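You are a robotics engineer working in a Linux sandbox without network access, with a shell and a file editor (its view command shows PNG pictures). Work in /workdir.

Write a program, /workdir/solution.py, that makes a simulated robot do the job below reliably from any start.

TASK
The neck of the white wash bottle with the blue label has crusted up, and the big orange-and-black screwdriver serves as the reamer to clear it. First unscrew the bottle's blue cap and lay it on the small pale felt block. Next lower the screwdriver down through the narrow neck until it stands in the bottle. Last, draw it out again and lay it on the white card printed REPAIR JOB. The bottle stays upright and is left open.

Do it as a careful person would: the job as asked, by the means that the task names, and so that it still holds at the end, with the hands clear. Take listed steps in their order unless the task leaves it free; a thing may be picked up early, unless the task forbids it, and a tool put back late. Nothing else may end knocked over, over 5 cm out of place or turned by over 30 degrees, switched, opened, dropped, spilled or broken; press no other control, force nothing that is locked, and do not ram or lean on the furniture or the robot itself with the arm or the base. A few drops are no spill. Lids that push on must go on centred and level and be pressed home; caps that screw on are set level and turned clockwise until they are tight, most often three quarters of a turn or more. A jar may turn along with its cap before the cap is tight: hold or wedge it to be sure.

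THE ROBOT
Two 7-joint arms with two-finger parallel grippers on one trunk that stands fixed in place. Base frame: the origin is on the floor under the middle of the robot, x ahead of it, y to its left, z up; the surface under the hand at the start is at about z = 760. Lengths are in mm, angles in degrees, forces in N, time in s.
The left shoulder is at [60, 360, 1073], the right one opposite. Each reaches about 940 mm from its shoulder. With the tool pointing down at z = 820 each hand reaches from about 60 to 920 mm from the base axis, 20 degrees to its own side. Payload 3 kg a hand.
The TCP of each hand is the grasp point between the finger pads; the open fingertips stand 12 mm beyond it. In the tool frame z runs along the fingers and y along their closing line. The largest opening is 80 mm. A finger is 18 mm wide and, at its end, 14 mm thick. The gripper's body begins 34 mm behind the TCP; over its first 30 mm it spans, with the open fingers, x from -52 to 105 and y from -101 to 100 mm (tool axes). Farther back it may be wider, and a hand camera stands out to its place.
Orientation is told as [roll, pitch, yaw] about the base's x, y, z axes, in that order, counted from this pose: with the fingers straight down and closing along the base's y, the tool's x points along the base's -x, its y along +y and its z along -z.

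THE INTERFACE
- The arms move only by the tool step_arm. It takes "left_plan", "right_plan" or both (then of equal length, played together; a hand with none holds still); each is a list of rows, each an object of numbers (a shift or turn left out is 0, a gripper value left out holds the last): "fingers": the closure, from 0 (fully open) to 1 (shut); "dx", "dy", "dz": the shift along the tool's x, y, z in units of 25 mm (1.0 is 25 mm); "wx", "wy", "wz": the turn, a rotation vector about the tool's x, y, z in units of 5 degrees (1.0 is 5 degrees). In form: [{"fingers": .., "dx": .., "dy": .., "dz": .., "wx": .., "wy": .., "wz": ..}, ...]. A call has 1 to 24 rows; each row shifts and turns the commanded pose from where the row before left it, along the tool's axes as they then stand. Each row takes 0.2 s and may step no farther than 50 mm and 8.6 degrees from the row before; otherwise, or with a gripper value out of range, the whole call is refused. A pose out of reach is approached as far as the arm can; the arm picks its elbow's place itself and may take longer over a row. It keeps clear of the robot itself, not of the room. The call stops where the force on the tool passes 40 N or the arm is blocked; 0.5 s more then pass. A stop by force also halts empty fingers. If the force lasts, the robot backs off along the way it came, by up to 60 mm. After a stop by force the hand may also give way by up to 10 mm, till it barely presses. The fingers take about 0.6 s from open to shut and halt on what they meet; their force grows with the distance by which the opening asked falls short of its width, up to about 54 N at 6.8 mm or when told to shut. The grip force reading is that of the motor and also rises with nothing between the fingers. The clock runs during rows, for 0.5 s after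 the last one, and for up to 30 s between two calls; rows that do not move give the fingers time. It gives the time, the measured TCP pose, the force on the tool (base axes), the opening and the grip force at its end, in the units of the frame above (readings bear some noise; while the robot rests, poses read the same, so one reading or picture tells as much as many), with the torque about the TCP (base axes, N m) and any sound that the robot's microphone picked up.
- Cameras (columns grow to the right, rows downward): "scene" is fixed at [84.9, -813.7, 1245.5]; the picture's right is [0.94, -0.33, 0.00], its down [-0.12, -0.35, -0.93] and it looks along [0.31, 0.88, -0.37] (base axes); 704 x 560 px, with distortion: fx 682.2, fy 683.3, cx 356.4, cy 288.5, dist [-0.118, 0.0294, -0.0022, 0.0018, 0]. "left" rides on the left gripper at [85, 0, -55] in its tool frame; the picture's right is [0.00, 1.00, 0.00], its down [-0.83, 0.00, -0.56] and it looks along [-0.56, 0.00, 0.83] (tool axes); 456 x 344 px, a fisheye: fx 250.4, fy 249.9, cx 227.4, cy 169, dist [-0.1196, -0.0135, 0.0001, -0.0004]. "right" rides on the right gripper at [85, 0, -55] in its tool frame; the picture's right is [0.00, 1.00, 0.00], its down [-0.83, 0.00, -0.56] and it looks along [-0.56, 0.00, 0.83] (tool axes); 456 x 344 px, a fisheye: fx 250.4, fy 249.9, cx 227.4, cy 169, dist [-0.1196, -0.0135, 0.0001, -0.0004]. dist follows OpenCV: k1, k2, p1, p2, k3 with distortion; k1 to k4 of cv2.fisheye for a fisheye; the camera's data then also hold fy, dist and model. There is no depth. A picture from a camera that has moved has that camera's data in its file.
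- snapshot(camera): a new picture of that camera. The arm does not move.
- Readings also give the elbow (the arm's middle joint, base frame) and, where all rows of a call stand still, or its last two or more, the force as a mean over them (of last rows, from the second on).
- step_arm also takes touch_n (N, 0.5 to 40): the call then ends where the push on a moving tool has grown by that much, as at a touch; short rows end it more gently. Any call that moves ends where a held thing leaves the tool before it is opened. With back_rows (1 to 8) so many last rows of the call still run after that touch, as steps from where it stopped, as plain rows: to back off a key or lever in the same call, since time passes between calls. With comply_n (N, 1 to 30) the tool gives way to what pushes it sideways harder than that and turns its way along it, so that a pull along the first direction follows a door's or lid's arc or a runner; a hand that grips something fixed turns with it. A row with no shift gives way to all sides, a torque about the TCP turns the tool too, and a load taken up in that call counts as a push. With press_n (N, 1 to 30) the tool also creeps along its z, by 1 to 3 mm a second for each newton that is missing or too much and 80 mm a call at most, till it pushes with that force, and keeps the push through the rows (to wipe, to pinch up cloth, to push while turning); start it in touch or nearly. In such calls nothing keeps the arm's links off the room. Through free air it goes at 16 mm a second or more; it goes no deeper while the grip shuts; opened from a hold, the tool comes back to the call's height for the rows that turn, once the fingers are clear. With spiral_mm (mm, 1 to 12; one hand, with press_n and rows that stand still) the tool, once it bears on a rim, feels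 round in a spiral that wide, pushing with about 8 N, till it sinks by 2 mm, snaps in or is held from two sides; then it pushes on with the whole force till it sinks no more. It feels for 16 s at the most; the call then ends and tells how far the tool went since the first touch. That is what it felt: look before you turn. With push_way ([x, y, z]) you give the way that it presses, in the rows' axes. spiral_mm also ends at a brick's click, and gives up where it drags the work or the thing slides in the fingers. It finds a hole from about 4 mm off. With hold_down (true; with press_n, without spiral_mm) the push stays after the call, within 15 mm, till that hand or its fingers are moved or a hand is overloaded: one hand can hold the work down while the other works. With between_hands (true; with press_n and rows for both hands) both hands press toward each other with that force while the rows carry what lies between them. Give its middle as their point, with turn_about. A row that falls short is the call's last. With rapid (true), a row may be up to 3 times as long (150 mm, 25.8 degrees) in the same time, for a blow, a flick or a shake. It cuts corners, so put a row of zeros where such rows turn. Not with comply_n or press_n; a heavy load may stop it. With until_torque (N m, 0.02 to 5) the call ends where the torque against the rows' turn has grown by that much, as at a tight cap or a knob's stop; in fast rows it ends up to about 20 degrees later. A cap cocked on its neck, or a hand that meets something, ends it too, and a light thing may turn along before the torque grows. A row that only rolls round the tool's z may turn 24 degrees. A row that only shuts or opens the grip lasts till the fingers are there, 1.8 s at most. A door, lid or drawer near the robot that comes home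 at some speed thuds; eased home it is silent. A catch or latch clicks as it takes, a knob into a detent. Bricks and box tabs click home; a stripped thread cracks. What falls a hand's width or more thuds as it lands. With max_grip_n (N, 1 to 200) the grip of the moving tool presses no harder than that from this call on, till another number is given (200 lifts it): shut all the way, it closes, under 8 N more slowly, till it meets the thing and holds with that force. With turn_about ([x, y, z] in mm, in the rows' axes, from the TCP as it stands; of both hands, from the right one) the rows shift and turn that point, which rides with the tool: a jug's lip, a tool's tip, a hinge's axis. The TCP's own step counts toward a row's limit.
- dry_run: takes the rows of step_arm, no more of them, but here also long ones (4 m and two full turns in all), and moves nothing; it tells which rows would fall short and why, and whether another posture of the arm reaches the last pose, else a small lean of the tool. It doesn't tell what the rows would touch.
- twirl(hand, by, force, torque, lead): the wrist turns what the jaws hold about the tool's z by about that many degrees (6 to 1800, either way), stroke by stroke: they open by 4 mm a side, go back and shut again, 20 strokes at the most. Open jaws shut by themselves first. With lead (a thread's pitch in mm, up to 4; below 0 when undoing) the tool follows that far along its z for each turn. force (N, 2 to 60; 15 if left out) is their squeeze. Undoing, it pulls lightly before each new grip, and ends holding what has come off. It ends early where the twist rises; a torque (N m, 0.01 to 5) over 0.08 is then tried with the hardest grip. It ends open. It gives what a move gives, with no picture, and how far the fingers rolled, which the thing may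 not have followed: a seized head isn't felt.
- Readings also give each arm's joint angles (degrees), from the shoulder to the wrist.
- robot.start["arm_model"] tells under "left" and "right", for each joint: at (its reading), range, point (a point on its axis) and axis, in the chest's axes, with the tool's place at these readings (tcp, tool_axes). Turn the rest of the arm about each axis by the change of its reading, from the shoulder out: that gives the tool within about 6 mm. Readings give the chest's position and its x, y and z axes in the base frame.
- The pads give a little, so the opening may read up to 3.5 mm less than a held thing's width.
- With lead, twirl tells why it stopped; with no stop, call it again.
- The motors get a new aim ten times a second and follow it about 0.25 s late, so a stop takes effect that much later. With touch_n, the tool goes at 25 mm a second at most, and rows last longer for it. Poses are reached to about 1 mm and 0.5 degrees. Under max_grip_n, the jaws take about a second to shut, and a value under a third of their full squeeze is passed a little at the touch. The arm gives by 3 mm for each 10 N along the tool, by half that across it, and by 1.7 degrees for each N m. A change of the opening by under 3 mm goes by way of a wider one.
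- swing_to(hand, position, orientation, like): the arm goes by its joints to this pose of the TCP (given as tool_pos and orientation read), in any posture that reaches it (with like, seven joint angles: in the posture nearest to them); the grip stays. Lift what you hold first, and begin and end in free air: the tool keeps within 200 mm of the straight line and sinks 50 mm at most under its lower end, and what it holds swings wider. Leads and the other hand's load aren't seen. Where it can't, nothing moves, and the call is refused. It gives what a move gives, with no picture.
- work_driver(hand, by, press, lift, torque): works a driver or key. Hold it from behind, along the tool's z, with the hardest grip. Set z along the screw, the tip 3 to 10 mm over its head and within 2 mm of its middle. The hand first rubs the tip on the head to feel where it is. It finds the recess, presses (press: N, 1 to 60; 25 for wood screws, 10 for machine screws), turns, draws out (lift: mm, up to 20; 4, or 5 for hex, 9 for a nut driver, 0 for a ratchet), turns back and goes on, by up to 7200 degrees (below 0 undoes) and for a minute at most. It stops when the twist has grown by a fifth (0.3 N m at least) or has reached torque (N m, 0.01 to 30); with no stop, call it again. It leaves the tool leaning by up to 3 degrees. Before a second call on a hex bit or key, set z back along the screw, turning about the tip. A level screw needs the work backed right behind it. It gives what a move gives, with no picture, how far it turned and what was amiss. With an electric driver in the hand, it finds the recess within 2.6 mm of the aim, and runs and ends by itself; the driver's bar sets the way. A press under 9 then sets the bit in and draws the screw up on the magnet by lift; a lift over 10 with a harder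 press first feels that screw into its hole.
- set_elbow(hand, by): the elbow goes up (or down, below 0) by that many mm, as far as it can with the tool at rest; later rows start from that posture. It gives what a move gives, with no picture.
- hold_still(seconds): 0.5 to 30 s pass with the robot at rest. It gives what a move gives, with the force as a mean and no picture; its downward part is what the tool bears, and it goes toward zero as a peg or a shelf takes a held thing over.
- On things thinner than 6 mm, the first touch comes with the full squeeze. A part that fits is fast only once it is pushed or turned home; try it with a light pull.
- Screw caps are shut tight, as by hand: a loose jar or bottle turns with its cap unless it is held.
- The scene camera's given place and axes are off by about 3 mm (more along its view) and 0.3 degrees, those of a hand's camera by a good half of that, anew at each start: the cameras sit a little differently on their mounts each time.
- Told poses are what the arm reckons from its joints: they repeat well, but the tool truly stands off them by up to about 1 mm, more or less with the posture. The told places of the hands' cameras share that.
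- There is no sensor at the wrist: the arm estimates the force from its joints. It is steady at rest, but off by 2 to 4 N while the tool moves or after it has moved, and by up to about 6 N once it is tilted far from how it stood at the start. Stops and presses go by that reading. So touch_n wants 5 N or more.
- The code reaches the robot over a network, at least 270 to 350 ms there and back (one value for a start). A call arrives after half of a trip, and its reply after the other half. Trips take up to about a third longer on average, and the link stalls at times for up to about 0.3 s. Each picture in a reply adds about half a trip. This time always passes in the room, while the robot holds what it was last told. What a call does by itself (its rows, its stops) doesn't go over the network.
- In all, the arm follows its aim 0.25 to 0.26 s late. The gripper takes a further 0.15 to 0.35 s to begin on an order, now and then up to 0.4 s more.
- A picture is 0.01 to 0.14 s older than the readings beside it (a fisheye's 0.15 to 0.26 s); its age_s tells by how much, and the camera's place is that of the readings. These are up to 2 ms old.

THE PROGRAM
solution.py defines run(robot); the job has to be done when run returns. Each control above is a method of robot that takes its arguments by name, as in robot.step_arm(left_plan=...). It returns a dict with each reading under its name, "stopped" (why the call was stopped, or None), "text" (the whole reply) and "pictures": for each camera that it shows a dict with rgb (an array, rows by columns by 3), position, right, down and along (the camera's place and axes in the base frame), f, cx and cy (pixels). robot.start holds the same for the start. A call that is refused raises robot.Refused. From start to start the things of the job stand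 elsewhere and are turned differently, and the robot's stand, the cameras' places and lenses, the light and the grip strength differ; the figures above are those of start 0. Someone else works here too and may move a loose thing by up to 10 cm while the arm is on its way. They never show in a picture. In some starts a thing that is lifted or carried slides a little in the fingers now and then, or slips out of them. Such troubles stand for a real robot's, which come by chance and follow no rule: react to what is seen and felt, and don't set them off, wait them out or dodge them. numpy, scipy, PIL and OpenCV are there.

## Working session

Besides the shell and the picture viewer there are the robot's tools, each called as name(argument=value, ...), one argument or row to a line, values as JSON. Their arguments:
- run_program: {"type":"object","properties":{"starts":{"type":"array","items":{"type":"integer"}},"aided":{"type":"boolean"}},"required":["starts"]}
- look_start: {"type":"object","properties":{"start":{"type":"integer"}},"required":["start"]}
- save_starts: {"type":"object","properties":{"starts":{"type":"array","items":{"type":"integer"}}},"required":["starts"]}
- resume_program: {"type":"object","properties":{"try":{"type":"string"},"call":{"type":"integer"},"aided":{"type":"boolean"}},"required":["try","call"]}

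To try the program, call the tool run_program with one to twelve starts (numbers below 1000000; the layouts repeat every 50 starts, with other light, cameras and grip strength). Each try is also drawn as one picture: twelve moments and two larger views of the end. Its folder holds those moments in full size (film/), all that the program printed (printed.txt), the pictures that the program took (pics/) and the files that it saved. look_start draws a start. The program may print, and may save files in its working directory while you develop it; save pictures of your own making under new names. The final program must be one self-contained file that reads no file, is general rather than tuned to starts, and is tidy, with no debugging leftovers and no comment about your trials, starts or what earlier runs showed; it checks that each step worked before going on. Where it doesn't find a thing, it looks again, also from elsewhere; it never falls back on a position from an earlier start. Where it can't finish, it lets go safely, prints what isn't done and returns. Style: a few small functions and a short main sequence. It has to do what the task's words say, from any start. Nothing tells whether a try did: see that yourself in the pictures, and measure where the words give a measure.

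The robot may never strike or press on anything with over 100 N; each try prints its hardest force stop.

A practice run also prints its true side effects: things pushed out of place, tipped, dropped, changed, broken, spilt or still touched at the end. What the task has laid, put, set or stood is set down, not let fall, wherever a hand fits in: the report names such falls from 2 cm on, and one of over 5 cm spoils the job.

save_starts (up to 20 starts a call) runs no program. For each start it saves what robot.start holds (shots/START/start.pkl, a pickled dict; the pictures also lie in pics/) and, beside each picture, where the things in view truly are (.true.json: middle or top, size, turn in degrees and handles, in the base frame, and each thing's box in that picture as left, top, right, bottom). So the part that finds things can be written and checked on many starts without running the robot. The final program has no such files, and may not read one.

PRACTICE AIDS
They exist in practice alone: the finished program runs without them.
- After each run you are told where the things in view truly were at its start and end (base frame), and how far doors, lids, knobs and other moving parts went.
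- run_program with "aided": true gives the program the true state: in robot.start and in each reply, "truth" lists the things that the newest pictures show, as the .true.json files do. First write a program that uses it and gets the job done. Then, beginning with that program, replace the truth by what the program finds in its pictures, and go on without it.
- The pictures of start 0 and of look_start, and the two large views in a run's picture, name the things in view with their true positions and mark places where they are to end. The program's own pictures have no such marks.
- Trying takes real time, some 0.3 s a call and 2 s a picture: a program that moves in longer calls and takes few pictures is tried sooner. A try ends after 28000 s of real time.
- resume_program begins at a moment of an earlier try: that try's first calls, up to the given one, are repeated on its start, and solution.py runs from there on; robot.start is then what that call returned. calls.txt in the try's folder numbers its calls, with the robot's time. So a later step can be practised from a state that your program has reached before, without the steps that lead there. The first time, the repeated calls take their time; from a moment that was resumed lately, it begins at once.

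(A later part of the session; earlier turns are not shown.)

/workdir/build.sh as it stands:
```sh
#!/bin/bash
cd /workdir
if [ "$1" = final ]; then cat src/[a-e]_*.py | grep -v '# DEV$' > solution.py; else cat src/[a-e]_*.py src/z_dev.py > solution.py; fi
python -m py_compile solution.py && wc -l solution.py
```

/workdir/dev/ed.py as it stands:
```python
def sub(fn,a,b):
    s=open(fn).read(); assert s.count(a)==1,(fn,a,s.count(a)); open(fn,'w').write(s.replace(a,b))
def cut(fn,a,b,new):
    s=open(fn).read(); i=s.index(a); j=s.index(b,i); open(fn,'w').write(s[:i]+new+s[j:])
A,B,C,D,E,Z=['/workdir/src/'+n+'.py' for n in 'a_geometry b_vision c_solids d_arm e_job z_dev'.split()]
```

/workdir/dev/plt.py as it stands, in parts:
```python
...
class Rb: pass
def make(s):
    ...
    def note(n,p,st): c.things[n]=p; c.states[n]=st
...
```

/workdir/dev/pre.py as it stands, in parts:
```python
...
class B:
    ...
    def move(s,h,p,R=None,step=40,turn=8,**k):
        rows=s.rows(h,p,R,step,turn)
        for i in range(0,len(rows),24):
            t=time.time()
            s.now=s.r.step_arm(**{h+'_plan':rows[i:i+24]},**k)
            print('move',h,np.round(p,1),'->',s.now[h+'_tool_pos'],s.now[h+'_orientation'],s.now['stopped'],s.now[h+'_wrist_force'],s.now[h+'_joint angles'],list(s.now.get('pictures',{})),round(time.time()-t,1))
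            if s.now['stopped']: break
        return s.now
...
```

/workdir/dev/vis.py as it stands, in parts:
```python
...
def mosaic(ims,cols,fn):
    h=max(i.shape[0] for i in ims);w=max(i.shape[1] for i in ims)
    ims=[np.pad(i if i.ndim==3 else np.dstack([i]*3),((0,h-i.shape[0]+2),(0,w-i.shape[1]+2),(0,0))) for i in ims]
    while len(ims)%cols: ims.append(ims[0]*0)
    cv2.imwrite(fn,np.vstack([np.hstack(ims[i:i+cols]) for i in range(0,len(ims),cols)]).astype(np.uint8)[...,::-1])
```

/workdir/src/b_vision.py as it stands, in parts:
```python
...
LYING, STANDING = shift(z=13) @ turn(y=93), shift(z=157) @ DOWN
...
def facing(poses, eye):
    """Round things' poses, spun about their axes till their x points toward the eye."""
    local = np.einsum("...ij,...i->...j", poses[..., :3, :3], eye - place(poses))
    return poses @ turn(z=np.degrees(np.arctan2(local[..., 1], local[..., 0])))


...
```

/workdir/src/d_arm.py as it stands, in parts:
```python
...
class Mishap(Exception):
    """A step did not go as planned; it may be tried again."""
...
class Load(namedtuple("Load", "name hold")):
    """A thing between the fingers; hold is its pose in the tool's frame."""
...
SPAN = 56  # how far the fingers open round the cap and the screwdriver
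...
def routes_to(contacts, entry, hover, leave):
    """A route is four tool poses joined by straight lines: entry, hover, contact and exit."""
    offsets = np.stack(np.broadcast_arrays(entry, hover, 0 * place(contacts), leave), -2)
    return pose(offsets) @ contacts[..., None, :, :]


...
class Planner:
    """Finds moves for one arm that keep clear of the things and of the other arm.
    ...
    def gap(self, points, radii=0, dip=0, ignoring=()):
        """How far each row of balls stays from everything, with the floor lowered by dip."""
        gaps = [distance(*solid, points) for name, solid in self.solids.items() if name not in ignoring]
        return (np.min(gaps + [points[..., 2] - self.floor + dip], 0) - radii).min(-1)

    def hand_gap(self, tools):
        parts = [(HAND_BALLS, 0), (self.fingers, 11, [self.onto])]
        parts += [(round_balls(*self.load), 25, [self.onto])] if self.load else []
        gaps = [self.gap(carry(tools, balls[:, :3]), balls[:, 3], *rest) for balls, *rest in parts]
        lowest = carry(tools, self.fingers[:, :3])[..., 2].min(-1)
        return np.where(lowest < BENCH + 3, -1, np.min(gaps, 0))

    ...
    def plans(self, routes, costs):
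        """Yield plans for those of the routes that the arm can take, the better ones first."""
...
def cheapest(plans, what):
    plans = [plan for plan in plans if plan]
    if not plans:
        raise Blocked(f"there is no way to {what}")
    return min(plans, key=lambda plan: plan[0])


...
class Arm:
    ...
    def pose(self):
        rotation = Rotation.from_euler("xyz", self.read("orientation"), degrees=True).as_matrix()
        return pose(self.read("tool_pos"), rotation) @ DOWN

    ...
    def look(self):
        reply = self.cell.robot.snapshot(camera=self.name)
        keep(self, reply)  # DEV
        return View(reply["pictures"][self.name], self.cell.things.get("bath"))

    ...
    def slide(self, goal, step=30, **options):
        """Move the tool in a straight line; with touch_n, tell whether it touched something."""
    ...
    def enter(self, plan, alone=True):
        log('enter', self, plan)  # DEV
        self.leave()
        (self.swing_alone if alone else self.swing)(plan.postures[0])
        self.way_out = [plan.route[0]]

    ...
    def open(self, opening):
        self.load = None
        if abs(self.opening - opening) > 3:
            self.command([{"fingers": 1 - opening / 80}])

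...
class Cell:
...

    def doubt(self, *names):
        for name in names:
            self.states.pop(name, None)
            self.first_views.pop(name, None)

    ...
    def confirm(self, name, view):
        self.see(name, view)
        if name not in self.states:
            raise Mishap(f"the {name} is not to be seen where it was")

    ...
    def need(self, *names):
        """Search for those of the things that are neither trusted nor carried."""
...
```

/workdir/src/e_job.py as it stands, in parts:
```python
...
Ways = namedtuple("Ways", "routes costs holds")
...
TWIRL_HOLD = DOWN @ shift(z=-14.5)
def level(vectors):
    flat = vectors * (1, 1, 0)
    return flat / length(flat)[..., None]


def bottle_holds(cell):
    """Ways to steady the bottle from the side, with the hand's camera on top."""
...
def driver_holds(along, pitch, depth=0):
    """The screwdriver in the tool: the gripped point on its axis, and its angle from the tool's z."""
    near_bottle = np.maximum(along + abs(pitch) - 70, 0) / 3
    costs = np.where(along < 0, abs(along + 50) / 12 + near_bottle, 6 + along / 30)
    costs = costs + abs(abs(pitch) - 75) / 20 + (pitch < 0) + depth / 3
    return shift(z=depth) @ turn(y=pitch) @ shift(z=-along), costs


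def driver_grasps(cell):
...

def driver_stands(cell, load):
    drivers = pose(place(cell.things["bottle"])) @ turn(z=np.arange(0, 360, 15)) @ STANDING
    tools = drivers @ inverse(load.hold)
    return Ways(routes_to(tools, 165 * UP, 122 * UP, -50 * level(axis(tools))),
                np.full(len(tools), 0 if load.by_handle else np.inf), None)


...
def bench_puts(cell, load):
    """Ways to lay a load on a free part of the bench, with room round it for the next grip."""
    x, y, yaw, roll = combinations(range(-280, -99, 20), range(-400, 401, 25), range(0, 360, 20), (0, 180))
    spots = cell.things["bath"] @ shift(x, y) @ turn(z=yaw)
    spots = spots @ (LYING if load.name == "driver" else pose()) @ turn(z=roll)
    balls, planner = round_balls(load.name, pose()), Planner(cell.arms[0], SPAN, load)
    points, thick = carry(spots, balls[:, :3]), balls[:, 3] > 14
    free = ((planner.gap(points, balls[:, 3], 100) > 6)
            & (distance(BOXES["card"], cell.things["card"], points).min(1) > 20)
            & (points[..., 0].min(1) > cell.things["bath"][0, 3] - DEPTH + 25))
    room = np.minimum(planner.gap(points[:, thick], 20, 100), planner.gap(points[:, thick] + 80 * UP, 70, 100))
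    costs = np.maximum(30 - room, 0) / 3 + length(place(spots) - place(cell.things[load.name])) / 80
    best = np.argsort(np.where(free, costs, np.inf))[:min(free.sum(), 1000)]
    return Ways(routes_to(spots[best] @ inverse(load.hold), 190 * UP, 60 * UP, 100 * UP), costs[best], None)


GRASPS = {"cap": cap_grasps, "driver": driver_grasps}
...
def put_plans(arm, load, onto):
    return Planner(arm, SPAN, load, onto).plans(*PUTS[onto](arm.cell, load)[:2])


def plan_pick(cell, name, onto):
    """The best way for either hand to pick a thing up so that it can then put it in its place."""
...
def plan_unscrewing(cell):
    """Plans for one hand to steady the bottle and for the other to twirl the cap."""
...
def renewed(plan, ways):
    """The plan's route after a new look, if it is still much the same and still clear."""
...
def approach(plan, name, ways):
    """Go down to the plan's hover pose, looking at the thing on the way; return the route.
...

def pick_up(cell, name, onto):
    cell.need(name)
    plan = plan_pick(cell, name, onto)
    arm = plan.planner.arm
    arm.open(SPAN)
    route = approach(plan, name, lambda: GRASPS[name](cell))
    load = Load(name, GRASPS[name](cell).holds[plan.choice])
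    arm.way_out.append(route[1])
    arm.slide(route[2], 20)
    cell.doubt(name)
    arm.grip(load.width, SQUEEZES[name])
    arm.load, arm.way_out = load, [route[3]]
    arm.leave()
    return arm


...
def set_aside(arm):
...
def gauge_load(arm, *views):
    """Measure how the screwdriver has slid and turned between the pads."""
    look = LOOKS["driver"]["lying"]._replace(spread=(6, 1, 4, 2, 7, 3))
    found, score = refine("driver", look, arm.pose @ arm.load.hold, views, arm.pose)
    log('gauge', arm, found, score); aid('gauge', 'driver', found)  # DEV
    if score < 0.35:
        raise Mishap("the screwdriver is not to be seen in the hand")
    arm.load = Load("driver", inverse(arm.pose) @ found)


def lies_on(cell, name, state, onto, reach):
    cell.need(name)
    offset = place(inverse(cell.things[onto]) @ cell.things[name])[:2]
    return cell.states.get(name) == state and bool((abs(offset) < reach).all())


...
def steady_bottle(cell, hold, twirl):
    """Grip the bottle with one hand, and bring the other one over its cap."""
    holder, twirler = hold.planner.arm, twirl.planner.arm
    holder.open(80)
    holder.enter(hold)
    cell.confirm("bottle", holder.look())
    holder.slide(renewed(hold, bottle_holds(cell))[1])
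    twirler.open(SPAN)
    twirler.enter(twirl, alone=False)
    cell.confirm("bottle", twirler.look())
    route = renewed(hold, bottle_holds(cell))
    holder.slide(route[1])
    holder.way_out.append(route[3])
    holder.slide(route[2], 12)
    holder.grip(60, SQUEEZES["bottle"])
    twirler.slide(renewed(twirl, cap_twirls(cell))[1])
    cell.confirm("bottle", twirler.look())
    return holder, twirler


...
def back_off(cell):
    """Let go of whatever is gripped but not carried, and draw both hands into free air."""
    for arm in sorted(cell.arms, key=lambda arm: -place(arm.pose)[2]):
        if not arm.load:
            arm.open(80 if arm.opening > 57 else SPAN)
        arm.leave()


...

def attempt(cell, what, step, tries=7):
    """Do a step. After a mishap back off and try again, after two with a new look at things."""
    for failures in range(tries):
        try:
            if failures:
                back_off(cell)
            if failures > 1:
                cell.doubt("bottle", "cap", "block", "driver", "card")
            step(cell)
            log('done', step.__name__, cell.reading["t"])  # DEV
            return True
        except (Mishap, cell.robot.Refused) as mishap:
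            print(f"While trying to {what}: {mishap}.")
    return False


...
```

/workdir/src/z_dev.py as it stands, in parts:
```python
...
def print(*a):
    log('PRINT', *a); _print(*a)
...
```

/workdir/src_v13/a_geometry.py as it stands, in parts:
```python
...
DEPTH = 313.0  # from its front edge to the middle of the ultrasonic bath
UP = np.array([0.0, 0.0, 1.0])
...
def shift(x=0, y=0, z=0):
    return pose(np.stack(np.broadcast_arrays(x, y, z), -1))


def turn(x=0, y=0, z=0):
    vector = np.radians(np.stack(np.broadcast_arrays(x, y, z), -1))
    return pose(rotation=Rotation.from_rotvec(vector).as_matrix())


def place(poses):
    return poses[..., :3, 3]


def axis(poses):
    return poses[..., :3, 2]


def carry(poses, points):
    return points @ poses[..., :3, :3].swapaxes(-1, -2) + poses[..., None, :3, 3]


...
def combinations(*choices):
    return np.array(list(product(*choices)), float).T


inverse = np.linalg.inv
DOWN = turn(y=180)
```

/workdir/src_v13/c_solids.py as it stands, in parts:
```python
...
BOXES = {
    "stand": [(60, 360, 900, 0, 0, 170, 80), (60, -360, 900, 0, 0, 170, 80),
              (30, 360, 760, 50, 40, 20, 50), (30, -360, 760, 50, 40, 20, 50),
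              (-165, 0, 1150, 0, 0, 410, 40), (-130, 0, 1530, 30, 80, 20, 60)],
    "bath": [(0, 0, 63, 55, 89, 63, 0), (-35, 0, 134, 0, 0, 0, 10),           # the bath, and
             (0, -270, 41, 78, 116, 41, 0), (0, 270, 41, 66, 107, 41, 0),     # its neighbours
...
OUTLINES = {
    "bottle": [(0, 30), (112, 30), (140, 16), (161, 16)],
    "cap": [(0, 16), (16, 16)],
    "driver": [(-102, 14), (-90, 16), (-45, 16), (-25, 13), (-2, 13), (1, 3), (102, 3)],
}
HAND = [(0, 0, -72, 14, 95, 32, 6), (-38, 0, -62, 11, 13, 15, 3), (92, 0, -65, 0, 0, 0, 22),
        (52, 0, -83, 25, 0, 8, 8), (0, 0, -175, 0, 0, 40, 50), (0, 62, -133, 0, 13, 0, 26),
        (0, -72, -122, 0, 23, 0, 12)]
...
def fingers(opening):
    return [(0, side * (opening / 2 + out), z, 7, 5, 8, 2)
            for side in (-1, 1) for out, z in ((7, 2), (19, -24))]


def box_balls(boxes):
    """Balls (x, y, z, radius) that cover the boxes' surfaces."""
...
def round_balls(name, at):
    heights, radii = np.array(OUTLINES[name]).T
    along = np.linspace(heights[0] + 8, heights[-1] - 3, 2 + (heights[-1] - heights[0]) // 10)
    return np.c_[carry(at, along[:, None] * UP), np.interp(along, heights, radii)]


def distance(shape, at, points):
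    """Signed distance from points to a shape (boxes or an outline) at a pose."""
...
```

View /workdir/dev/o.png

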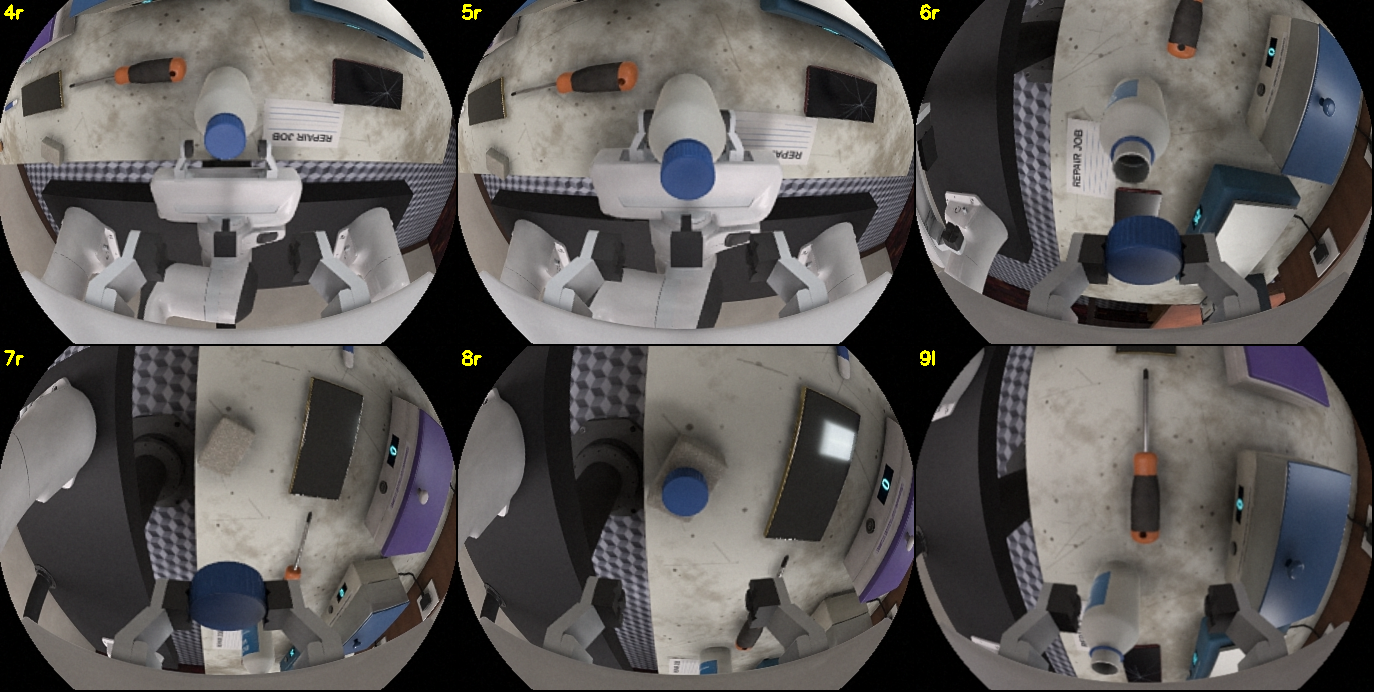

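```bash
cd /workdir/dev && cat > mc.py <<'E'
from plt import *
from multiprocessing import Pool
def balls_of(name,at):
    if name in OUTLINES: return round_balls(name,at)
    b=box_balls(BOXES[name]); return np.c_[carry(at,b[:,:3]),b[:,3]]
def moved(c,name,rng,margin=8):
    at0=c.things[name]
    for _ in range(200):
        a=rng.uniform(0,6.28); r=rng.uniform(30,100)
        at=shift(r*np.cos(a),r*np.sin(a))@pose(place(at0))@turn(z=rng.uniform(-25,25))@pose(-place(at0))@at0
        b=balls_of(name,at); pl=Planner(c.arms[0],SPAN)
        ign=(name,'cap') if name=='block' else (name,)
        if pl.gap(b[None,:,:3],b[:,3],100,ign)[0]<margin: continue
        if name!='card' and (distance(BOXES['card'],c.things['card'],b[:,:3]*(1,1,0)+(0,0,760))-b[:,3]).min()<0: continue
        if (b[:,0]-b[:,3]).min()<c.things['bath'][0,3]-DEPTH+5: continue
        return at
def scene(s,k,name):
    c=make(s); rng=np.random.default_rng(1000*s+k)
    if name in('driver','card'): c.note('cap',c.things['block']@shift(z=25),'on block')
    at=moved(c,name,rng)
    if at is None: return None
    c.things[name]=at if name!='bottle' else pose(place(at)); return c
def skewed(cell,skews,alongs,pitches,rolls=(0,),depths=(5,)):
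    along,pitch,roll,skew,depth=combinations(alongs,pitches,rolls,skews,depths)
    holds,costs=driver_holds(along,pitch,depth); d=facing(cell.things['driver'],1e6*UP)
    p=pose(place(d)+along[:,None]*axis(d))
    ds=[p@turn(z=skew*f)@inverse(p)@d for f in (1/3,2/3,1)]
    tools=ds[-1]@turn(z=roll+180*(pitch<0))@inverse(holds)
    b=round_balls('driver',pose()); pl=Planner(cell.arms[0],SPAN)
    pts=np.concatenate([carry(x,b[:,:3]) for x in ds],1)
    ok=(pl.gap(pts,np.tile(b[:,3],3),100,('driver',))>3)&(pts[:,:,0].min(1)>cell.things['bath'][0,3]-DEPTH+10)
    return tools[ok]
PIT=[s*p for s in(1,-1) for p in range(41,122,10)]
def feas(a):
    c=scene(*a,'driver')
    if c is None: return None
    w=driver_grasps(c); g=Planner(c.arms[0],SPAN).hand_gap(w.routes[:,2]); hd=inverse(w.holds)[:,2,3]<0
    o=[g[hd].max(),g[~hd].max()]
    if max(o)>=3: return o+[9,9,9]
    def best(t,op): return Planner(c.arms[0],op).hand_gap(t).max() if len(t) else -9
    o.append(best(skewed(c,(0,),(25,45,65,85,92),PIT,(0,7,-7)),30))
    o.append(best(skewed(c,(15,-15,30,-30),(-70,-50,-30,35,55,75,85),PIT),SPAN))
    o.append(best(skewed(c,(45,-45,60,-60),(55,75),PIT),80))
    return o
if __name__=='__main__':
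    A=[(s,k) for s in range(35) for k in range(6)]
    with Pool(2) as p: R=p.map(feas,A)
    R=[(a,r) for a,r in zip(A,R) if r]; M=np.array([r for a,r in R])>=3
    print(len(R),'handle',M[:,0].mean(),'cum',[np.round(M[:,:k].any(1).mean(),3) for k in range(2,6)])
    for a,r in R:
        if max(r[:2])<3: print(a,np.round(r))
E
time python mc.py
```

```text
210 handle 0.7 cum [np.float64(0.852), np.float64(0.857), np.float64(0.9), np.float64(0.914)]
(1, 2) [-1. -0. -1. 11. -9.]
(1, 5) [-1. -1. -1. -1. -9.]
(3, 4) [ 1. -1. -1. -1. -1.]
(3, 5) [-1. -1. -1. -1.  7.]
(4, 2) [-1. -1. -1.  1. -9.]
(4, 4) [-1. -1. -1.  1. -9.]
(5, 1) [-1.  0. -1.  3.  2.]
(6, 1) [-1. -1. -1. -1.  8.]
(7, 1) [-1.  2.  2. 11. -9.]
(7, 3) [-1. -1. -1. -1. -9.]
(9, 2) [-1. -1. -1.  3.  6.]
(9, 3) [-1. -1.  0. 12.  2.]
(12, 4) [-1. -1. -1.  0. -9.]
(14, 1) [-1. -1. -1. -1. -1.]
(16, 2) [-1. -1. -1.  7. -9.]
(16, 3) [-1. -1. -1. -1. -9.]
(17, 1) [-1. -1.  3. -1. -9.]
(18, 0) [ 2. -1. -1.  2. -1.]
(18, 4) [ 1. -1. -1.  0.  9.]
(21, 3) [-1. -1.  1.  1. -9.]
(21, 5) [-1. -1. -1.  3. -9.]
(22, 2) [-1. -1. -1. -1. -9.]
(22, 5) [-1. -1. -1. -1. -9.]
(25, 0) [-1. -1. -1.  8. -9.]
(25, 4) [ 1. -1. -1.  7. -9.]
(26, 2) [-1. -1. -1. -1. -1.]
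(26, 4) [-1. -1.  4. 13. 10.]
(26, 5) [-1. -1. -1. 12. 12.]
(30, 1) [-1. -1. -1. -1. -9.]
(30, 3) [-1. -1. -1. -1. -9.]
(31, 1) [ 0. -1. -1. -1. -1.]
real	1m18.116s
user	2m10.930s
sys	0m21.122s
```

```bash
cd /workdir/dev && cat > top.py <<'E'
from mc import *
def top(c,tool=None,opening=SPAN,label='',extra=()):
    cx,cy=place(c.things['driver'])[:2]; k=0.6; im=np.full((260,260,3),235,np.uint8)
    px=lambda p:(int(130-(p[1]-cy)*k),int(130-(p[0]-cx)*k))
    e=c.things['bath'][0,3]-DEPTH; cv2.line(im,px((e,-2000)),px((e,2000)),(0,0,0),1)
    for n,at in c.things.items():
        if n in BOXES:
            for b in BOXES[n]:
                h=np.array(b[3:5])+b[6]; q=carry(at,np.array([(b[0]+sx*h[0],b[1]+sy*h[1],0) for sx,sy in((1,1),(1,-1),(-1,-1),(-1,1))]))
                g=int(max(0,220-1.3*(b[2]+b[5]+b[6]))) ; cv2.fillPoly(im,[np.array([px(p) for p in q])],(255,255,255) if n=='card' else (g,g,g))
        else:
            for b in round_balls(n,at): cv2.circle(im,px(b),int(b[3]*k+.5),dict(driver=(230,110,0),bottle=(0,120,255),cap=(0,0,200))[n],-1)
    for at in extra:
        for b in round_balls('driver',at): cv2.circle(im,px(b),int(b[3]*k+.5),(0,160,0),1)
    if tool is not None:
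        for b in np.vstack([box_balls(HAND[:3]),box_balls(fingers(opening))]): cv2.circle(im,px(carry(tool,b[None,:3])[0]),1,(200,0,200),-1)
    cv2.putText(im,label,(3,15),0,.5,(255,0,0)); return im
if __name__=='__main__':
    import vis
    L=[(1,5),(3,4),(4,2),(4,4),(7,3),(12,4),(14,1),(16,3),(17,1),(18,0),(21,3),(22,2),(22,5),(26,2),(30,1),(30,3),(31,1),(1,2),(9,3),(25,0)]
    vis.mosaic([top(scene(*a,'driver'),label=str(a)) for a in L],5,'/workdir/dev/o.png')
E
python top.py
```

```text
(no output)
```

View /workdir/dev/o.png

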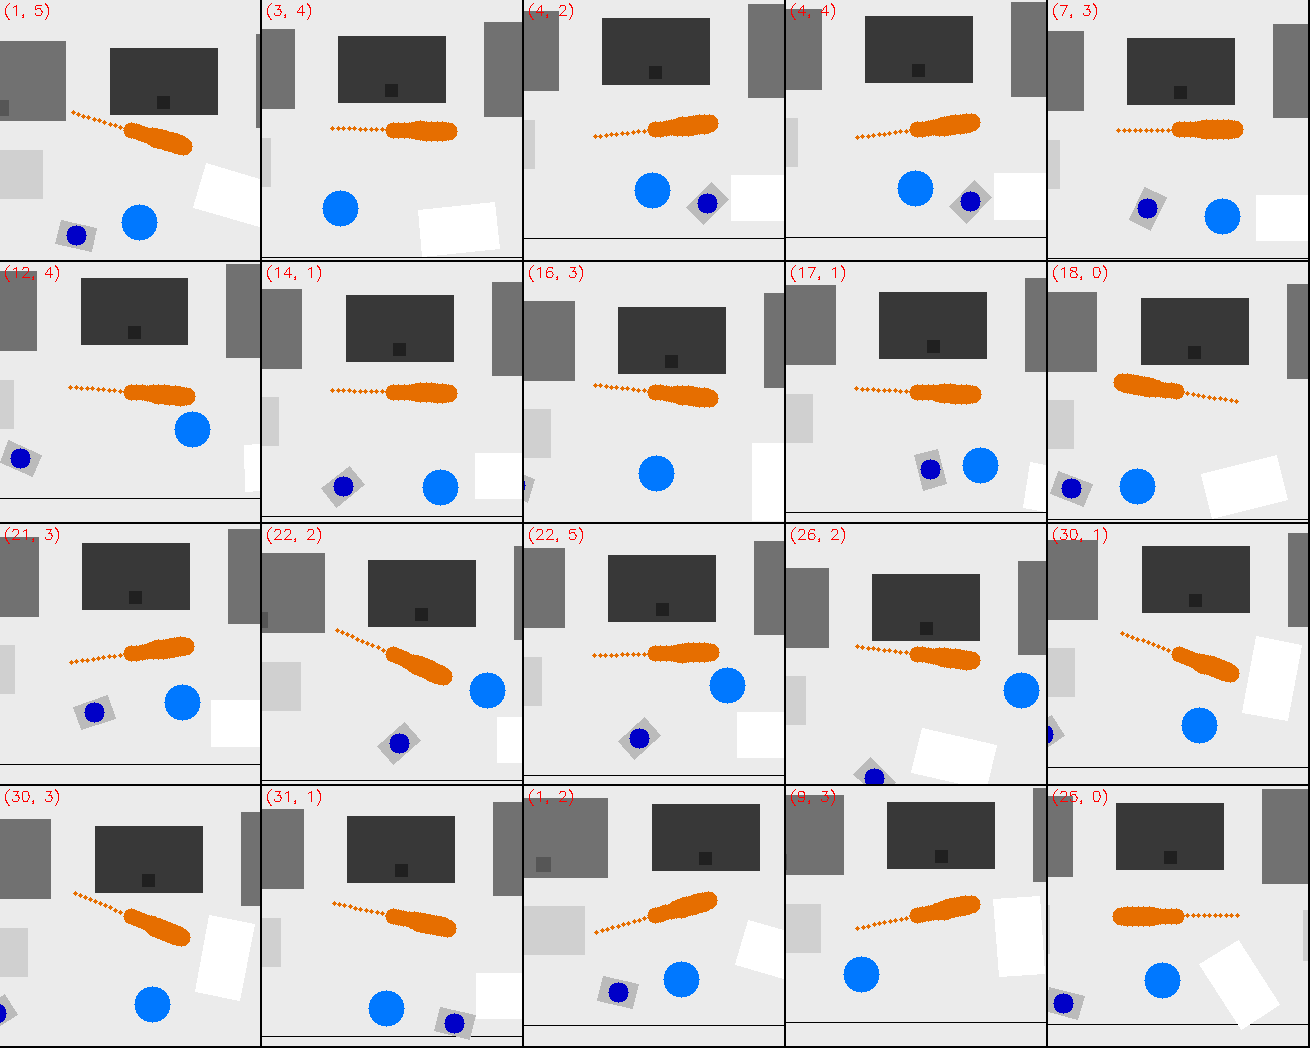

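```bash
cd /workdir/dev && cat > mc2.py <<'E'
from mc import *
def one(a):
    s,k,name=a; c=scene(s,k,name)
    if c is None: return None
    if name=='block':
        return ''.join(f(arm) for arm in c.arms if next(put_plans(arm,Load('cap',TWIRL_HOLD),'block'),None)) or '!!block'
    if name=='card':
        c.note('driver',pose(place(c.things["bottle"]))@STANDING,'standing')
        try: plan_pick(c,'driver','card'); return 'ok'
        except Mishap as e: return '!!'+str(e)
    o=''
    try: plan_unscrewing(c)
    except Mishap as e: o+='!!'+str(e)
    c.note('cap',c.things['block']@shift(z=25),'on block')
    try: plan_pick(c,'driver','bottle')
    except Mishap as e: o+='!!'+str(e)
    return o or 'ok'
if __name__=='__main__':
  for name in sys.argv[1].split(','):
    A=[(s,k,name) for s in range(35) for k in range(int(sys.argv[2]))]
    with Pool(2) as p: R=p.map(one,A)
    print(name,sum(r is not None for r in R),[(a[:2],r) for a,r in zip(A,R) if r and '!!' in r],flush=True)
E
time python mc2.py block,card,bottle 3
```

```text
block 105 []
card 103 []
bottle 105 []
real	6m6.455s
user	10m55.984s
sys	0m26.967s
```

```bash
cd /workdir && python - <<'E'
import sys; sys.path.insert(0,'dev')
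from ed import *
sub(E,"def driver_stands(",'''def driver_rakes(cell):
    """Ways for shut fingers to sweep the screwdriver's shaft round to a freer place."""
    along, side, yaw, tilt = combinations((20, 45, 70), (1, -1), range(0, 360, 15), (0, 20, -20))
    lying, planner = cell.things["driver"], Planner(cell.arms[0], 0)
    across = side[:, None] * np.cross(UP, axis(lying))
    starts = place(lying) + along[:, None] * level(axis(lying)) - 25 * across
    tools = shift(z=3 + abs(tilt) / 8) @ pose(starts) @ turn(z=yaw) @ turn(y=tilt) @ DOWN
    pivot = pose(place(lying) - 60 * axis(lying))
    swept = pivot @ turn(z=side * np.degrees(60 / (along + 60))) @ inverse(pivot) @ lying
    shaft = carry(swept, np.arange(10, 101, 10)[:, None] * UP)
    room = planner.gap(shaft[:, 6:7] + 70 * UP, 0, 100, ["driver"])
    free = (planner.gap(shaft, 3, 100, ["driver"]) > 3) & cell.over_bench(shaft)
    return Ways(routes_to(tools, 190 * UP, 80 * UP, 72 * across),
                np.where(free, np.maximum(130 - room, 0) / 5 + abs(tilt) / 20, np.inf), None)


def driver_stands(''')
sub(E,"""            & (distance(BOXES["card"], cell.things["card"], points).min(1) > 20)
            & (points[..., 0].min(1) > cell.things["bath"][0, 3] - DEPTH + 25))""","""            & (distance(BOXES["card"], cell.things["card"], points).min(1) > 20) & cell.over_bench(points))""")
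sub(D,"    def doubt(self",'''    def over_bench(self, points):
        return points[..., 0].min(-1) > self.things["bath"][0, 3] - DEPTH + 25

    def doubt(self''')
sub(E,'''def pick_up(cell, name, onto):
    cell.need(name)
    plan = plan_pick(cell, name, onto)
    arm = plan.planner.arm
    arm.open(SPAN)
    route = approach(plan, name, lambda: GRASPS[name](cell))
    load = Load(name, GRASPS[name](cell).holds[plan.choice])
    arm.way_out.append(route[1])
    arm.slide(route[2], 20)
    cell.doubt(name)
''','''def reach(plan, name, ways, opening):
    """Bring the fingers, feeling their way, to a thing that they are about to move."""
    arm = plan.planner.arm
    arm.open(opening)
    route = approach(plan, name, ways)
    arm.way_out.append(route[1])
    arm.cell.doubt(name)
    if arm.slide(route[2], 5, touch_n=10):
        raise Mishap(f"the {arm.name} hand met something on its way to the {name}")
    return route


def rake(cell):
    ways = driver_rakes(cell)
    plan = cheapest([next(Planner(arm, 0, onto="driver").plans(ways.routes, ways.costs), None)
                     for arm in cell.arms], "get at the screwdriver")
    route = reach(plan, "driver", lambda: driver_rakes(cell), 0)
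    arm = plan.planner.arm
    arm.slide(route[3], 5, touch_n=10)
    arm.way_out = [shift(z=190) @ arm.pose]


def pick_up(cell, name, onto):
    cell.need(name)
    try:
        plan = plan_pick(cell, name, onto)
    except Blocked:
        if cell.states[name] == "lying":
            rake(cell)
        raise
    arm, load = plan.planner.arm, Load(name, GRASPS[name](cell).holds[plan.choice])
    route = reach(plan, name, lambda: GRASPS[name](cell), SPAN)
''')
sub(E,'''    route = renewed(hold, bottle_holds(cell))
    holder.slide(route[1])
    holder.way_out.append(route[3])
    holder.slide(route[2], 12)
    holder.grip''','''    holder.way_out.append(holder.pose)
    for back in (55, 36, 18, 0):
        cell.confirm("bottle", twirler.look())
        route = renewed(hold, bottle_holds(cell))
        holder.slide(pose(back / 55 * (place(route[1]) - place(route[2]))) @ route[2], 12)
        holder.way_out[-1] = route[3]
    holder.grip''')
sub(E,'''    twirler.enter(twirl, alone=False)
    cell.confirm("bottle", twirler.look())
''','''    twirler.enter(twirl, alone=False)
''')
sub(E,'''    if score < 0.35:
        raise''','''    if score < 0.35:
        back_off(arm.cell)
        set_aside(arm)
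        raise''')
sub(E,"def attempt(cell, what, step, tries=7):","def attempt(cell, what, step, tries=9):")
sub(E,"lies_on(cell, name, state, onto, reach):","lies_on(cell, name, state, onto, within):"); sub(E,"(abs(offset) < reach)","(abs(offset) < within)")
E
./build.sh; cd dev; cat > mc3.py <<'E'
from top import *
import vis
def one(a):
    c=scene(*a,'driver'); ims=[]; o=str(a)
    for k in range(4):
        try: p=plan_pick(c,'driver','bottle'); return o+' pick '+dh(driver_grasps(c).holds[p.choice]),ims
        except Blocked: pass
        w=driver_rakes(c)
        try: p=cheapest([next(Planner(arm,0,onto='driver').plans(w.routes,w.costs),None) for arm in c.arms],'')
        except Blocked: return o+' !!stuck',ims+[top(c,label=str(a)+' stuck')]
        along,side,yaw,tilt=combinations((20,45,70),(1,-1),range(0,360,15),(0,20,-20))[:,p.choice]
        L=c.things['driver']; pv=pose(place(L)-60*axis(L)); new=pv@turn(z=side*np.degrees(np.arctan(57/(along+60))))@inverse(pv)@L
        ims.append(top(c,p.route[2],0,str(a),[new])); c.things['driver']=new; o+=f' rake {along} {side} c{p.cost:.0f}'
    return o+' !!toomany',ims
if __name__=='__main__':
    L=[(1,2),(1,5),(3,4),(3,5),(4,2),(4,4),(5,1),(6,1),(7,1),(7,3),(9,2),(9,3),(12,4),(14,1),(16,2),(16,3),(17,1),(18,0),(18,4),(21,3),(21,5),(22,2),(22,5),(25,0),(25,4),(26,2),(26,4),(26,5),(30,1),(30,3),(31,1)]
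    with Pool(2) as p: R=p.map(one,L)
    for o,_ in R: print(o)
    vis.mosaic([im for o,ims in sorted(R,key=lambda r:'!!' not in r[0]) for im in ims][:20],5,'/workdir/dev/o.png')
E
time python mc3.py
```

```text
1296 solution.py
(1, 2) rake 70.0 1.0 c19 rake 70.0 -1.0 c18 rake 70.0 1.0 c19 rake 70.0 -1.0 c18 !!toomany
(1, 5) !!stuck
(3, 4) !!stuck
(3, 5) !!stuck
(4, 2) !!stuck
(4, 4) !!stuck
(5, 1) !!stuck
(6, 1) !!stuck
(7, 1) rake 45.0 -1.0 c29 !!stuck
(7, 3) !!stuck
(9, 2) !!stuck
(9, 3) !!stuck
(12, 4) rake 45.0 1.0 c6 pick (t-20 p91)
(14, 1) !!stuck
(16, 2) rake 45.0 1.0 c18 pick (t15 p-91)
(16, 3) !!stuck
(17, 1) !!stuck
(18, 0) !!stuck
(18, 4) rake 20.0 -1.0 c8 pick (t15 p91)
(21, 3) !!stuck
(21, 5) !!stuck
(22, 2) !!stuck
(22, 5) !!stuck
(25, 0) !!stuck
(25, 4) rake 70.0 -1.0 c23 pick (t-31 p-81)
(26, 2) !!stuck
(26, 4) rake 70.0 1.0 c13 pick (t-20 p91)
(26, 5) rake 70.0 1.0 c12 pick (t-20 p91)
(30, 1) !!stuck
(30, 3) !!stuck
(31, 1) !!stuck
real	0m42.684s
user	1m10.646s
sys	0m8.788s
```

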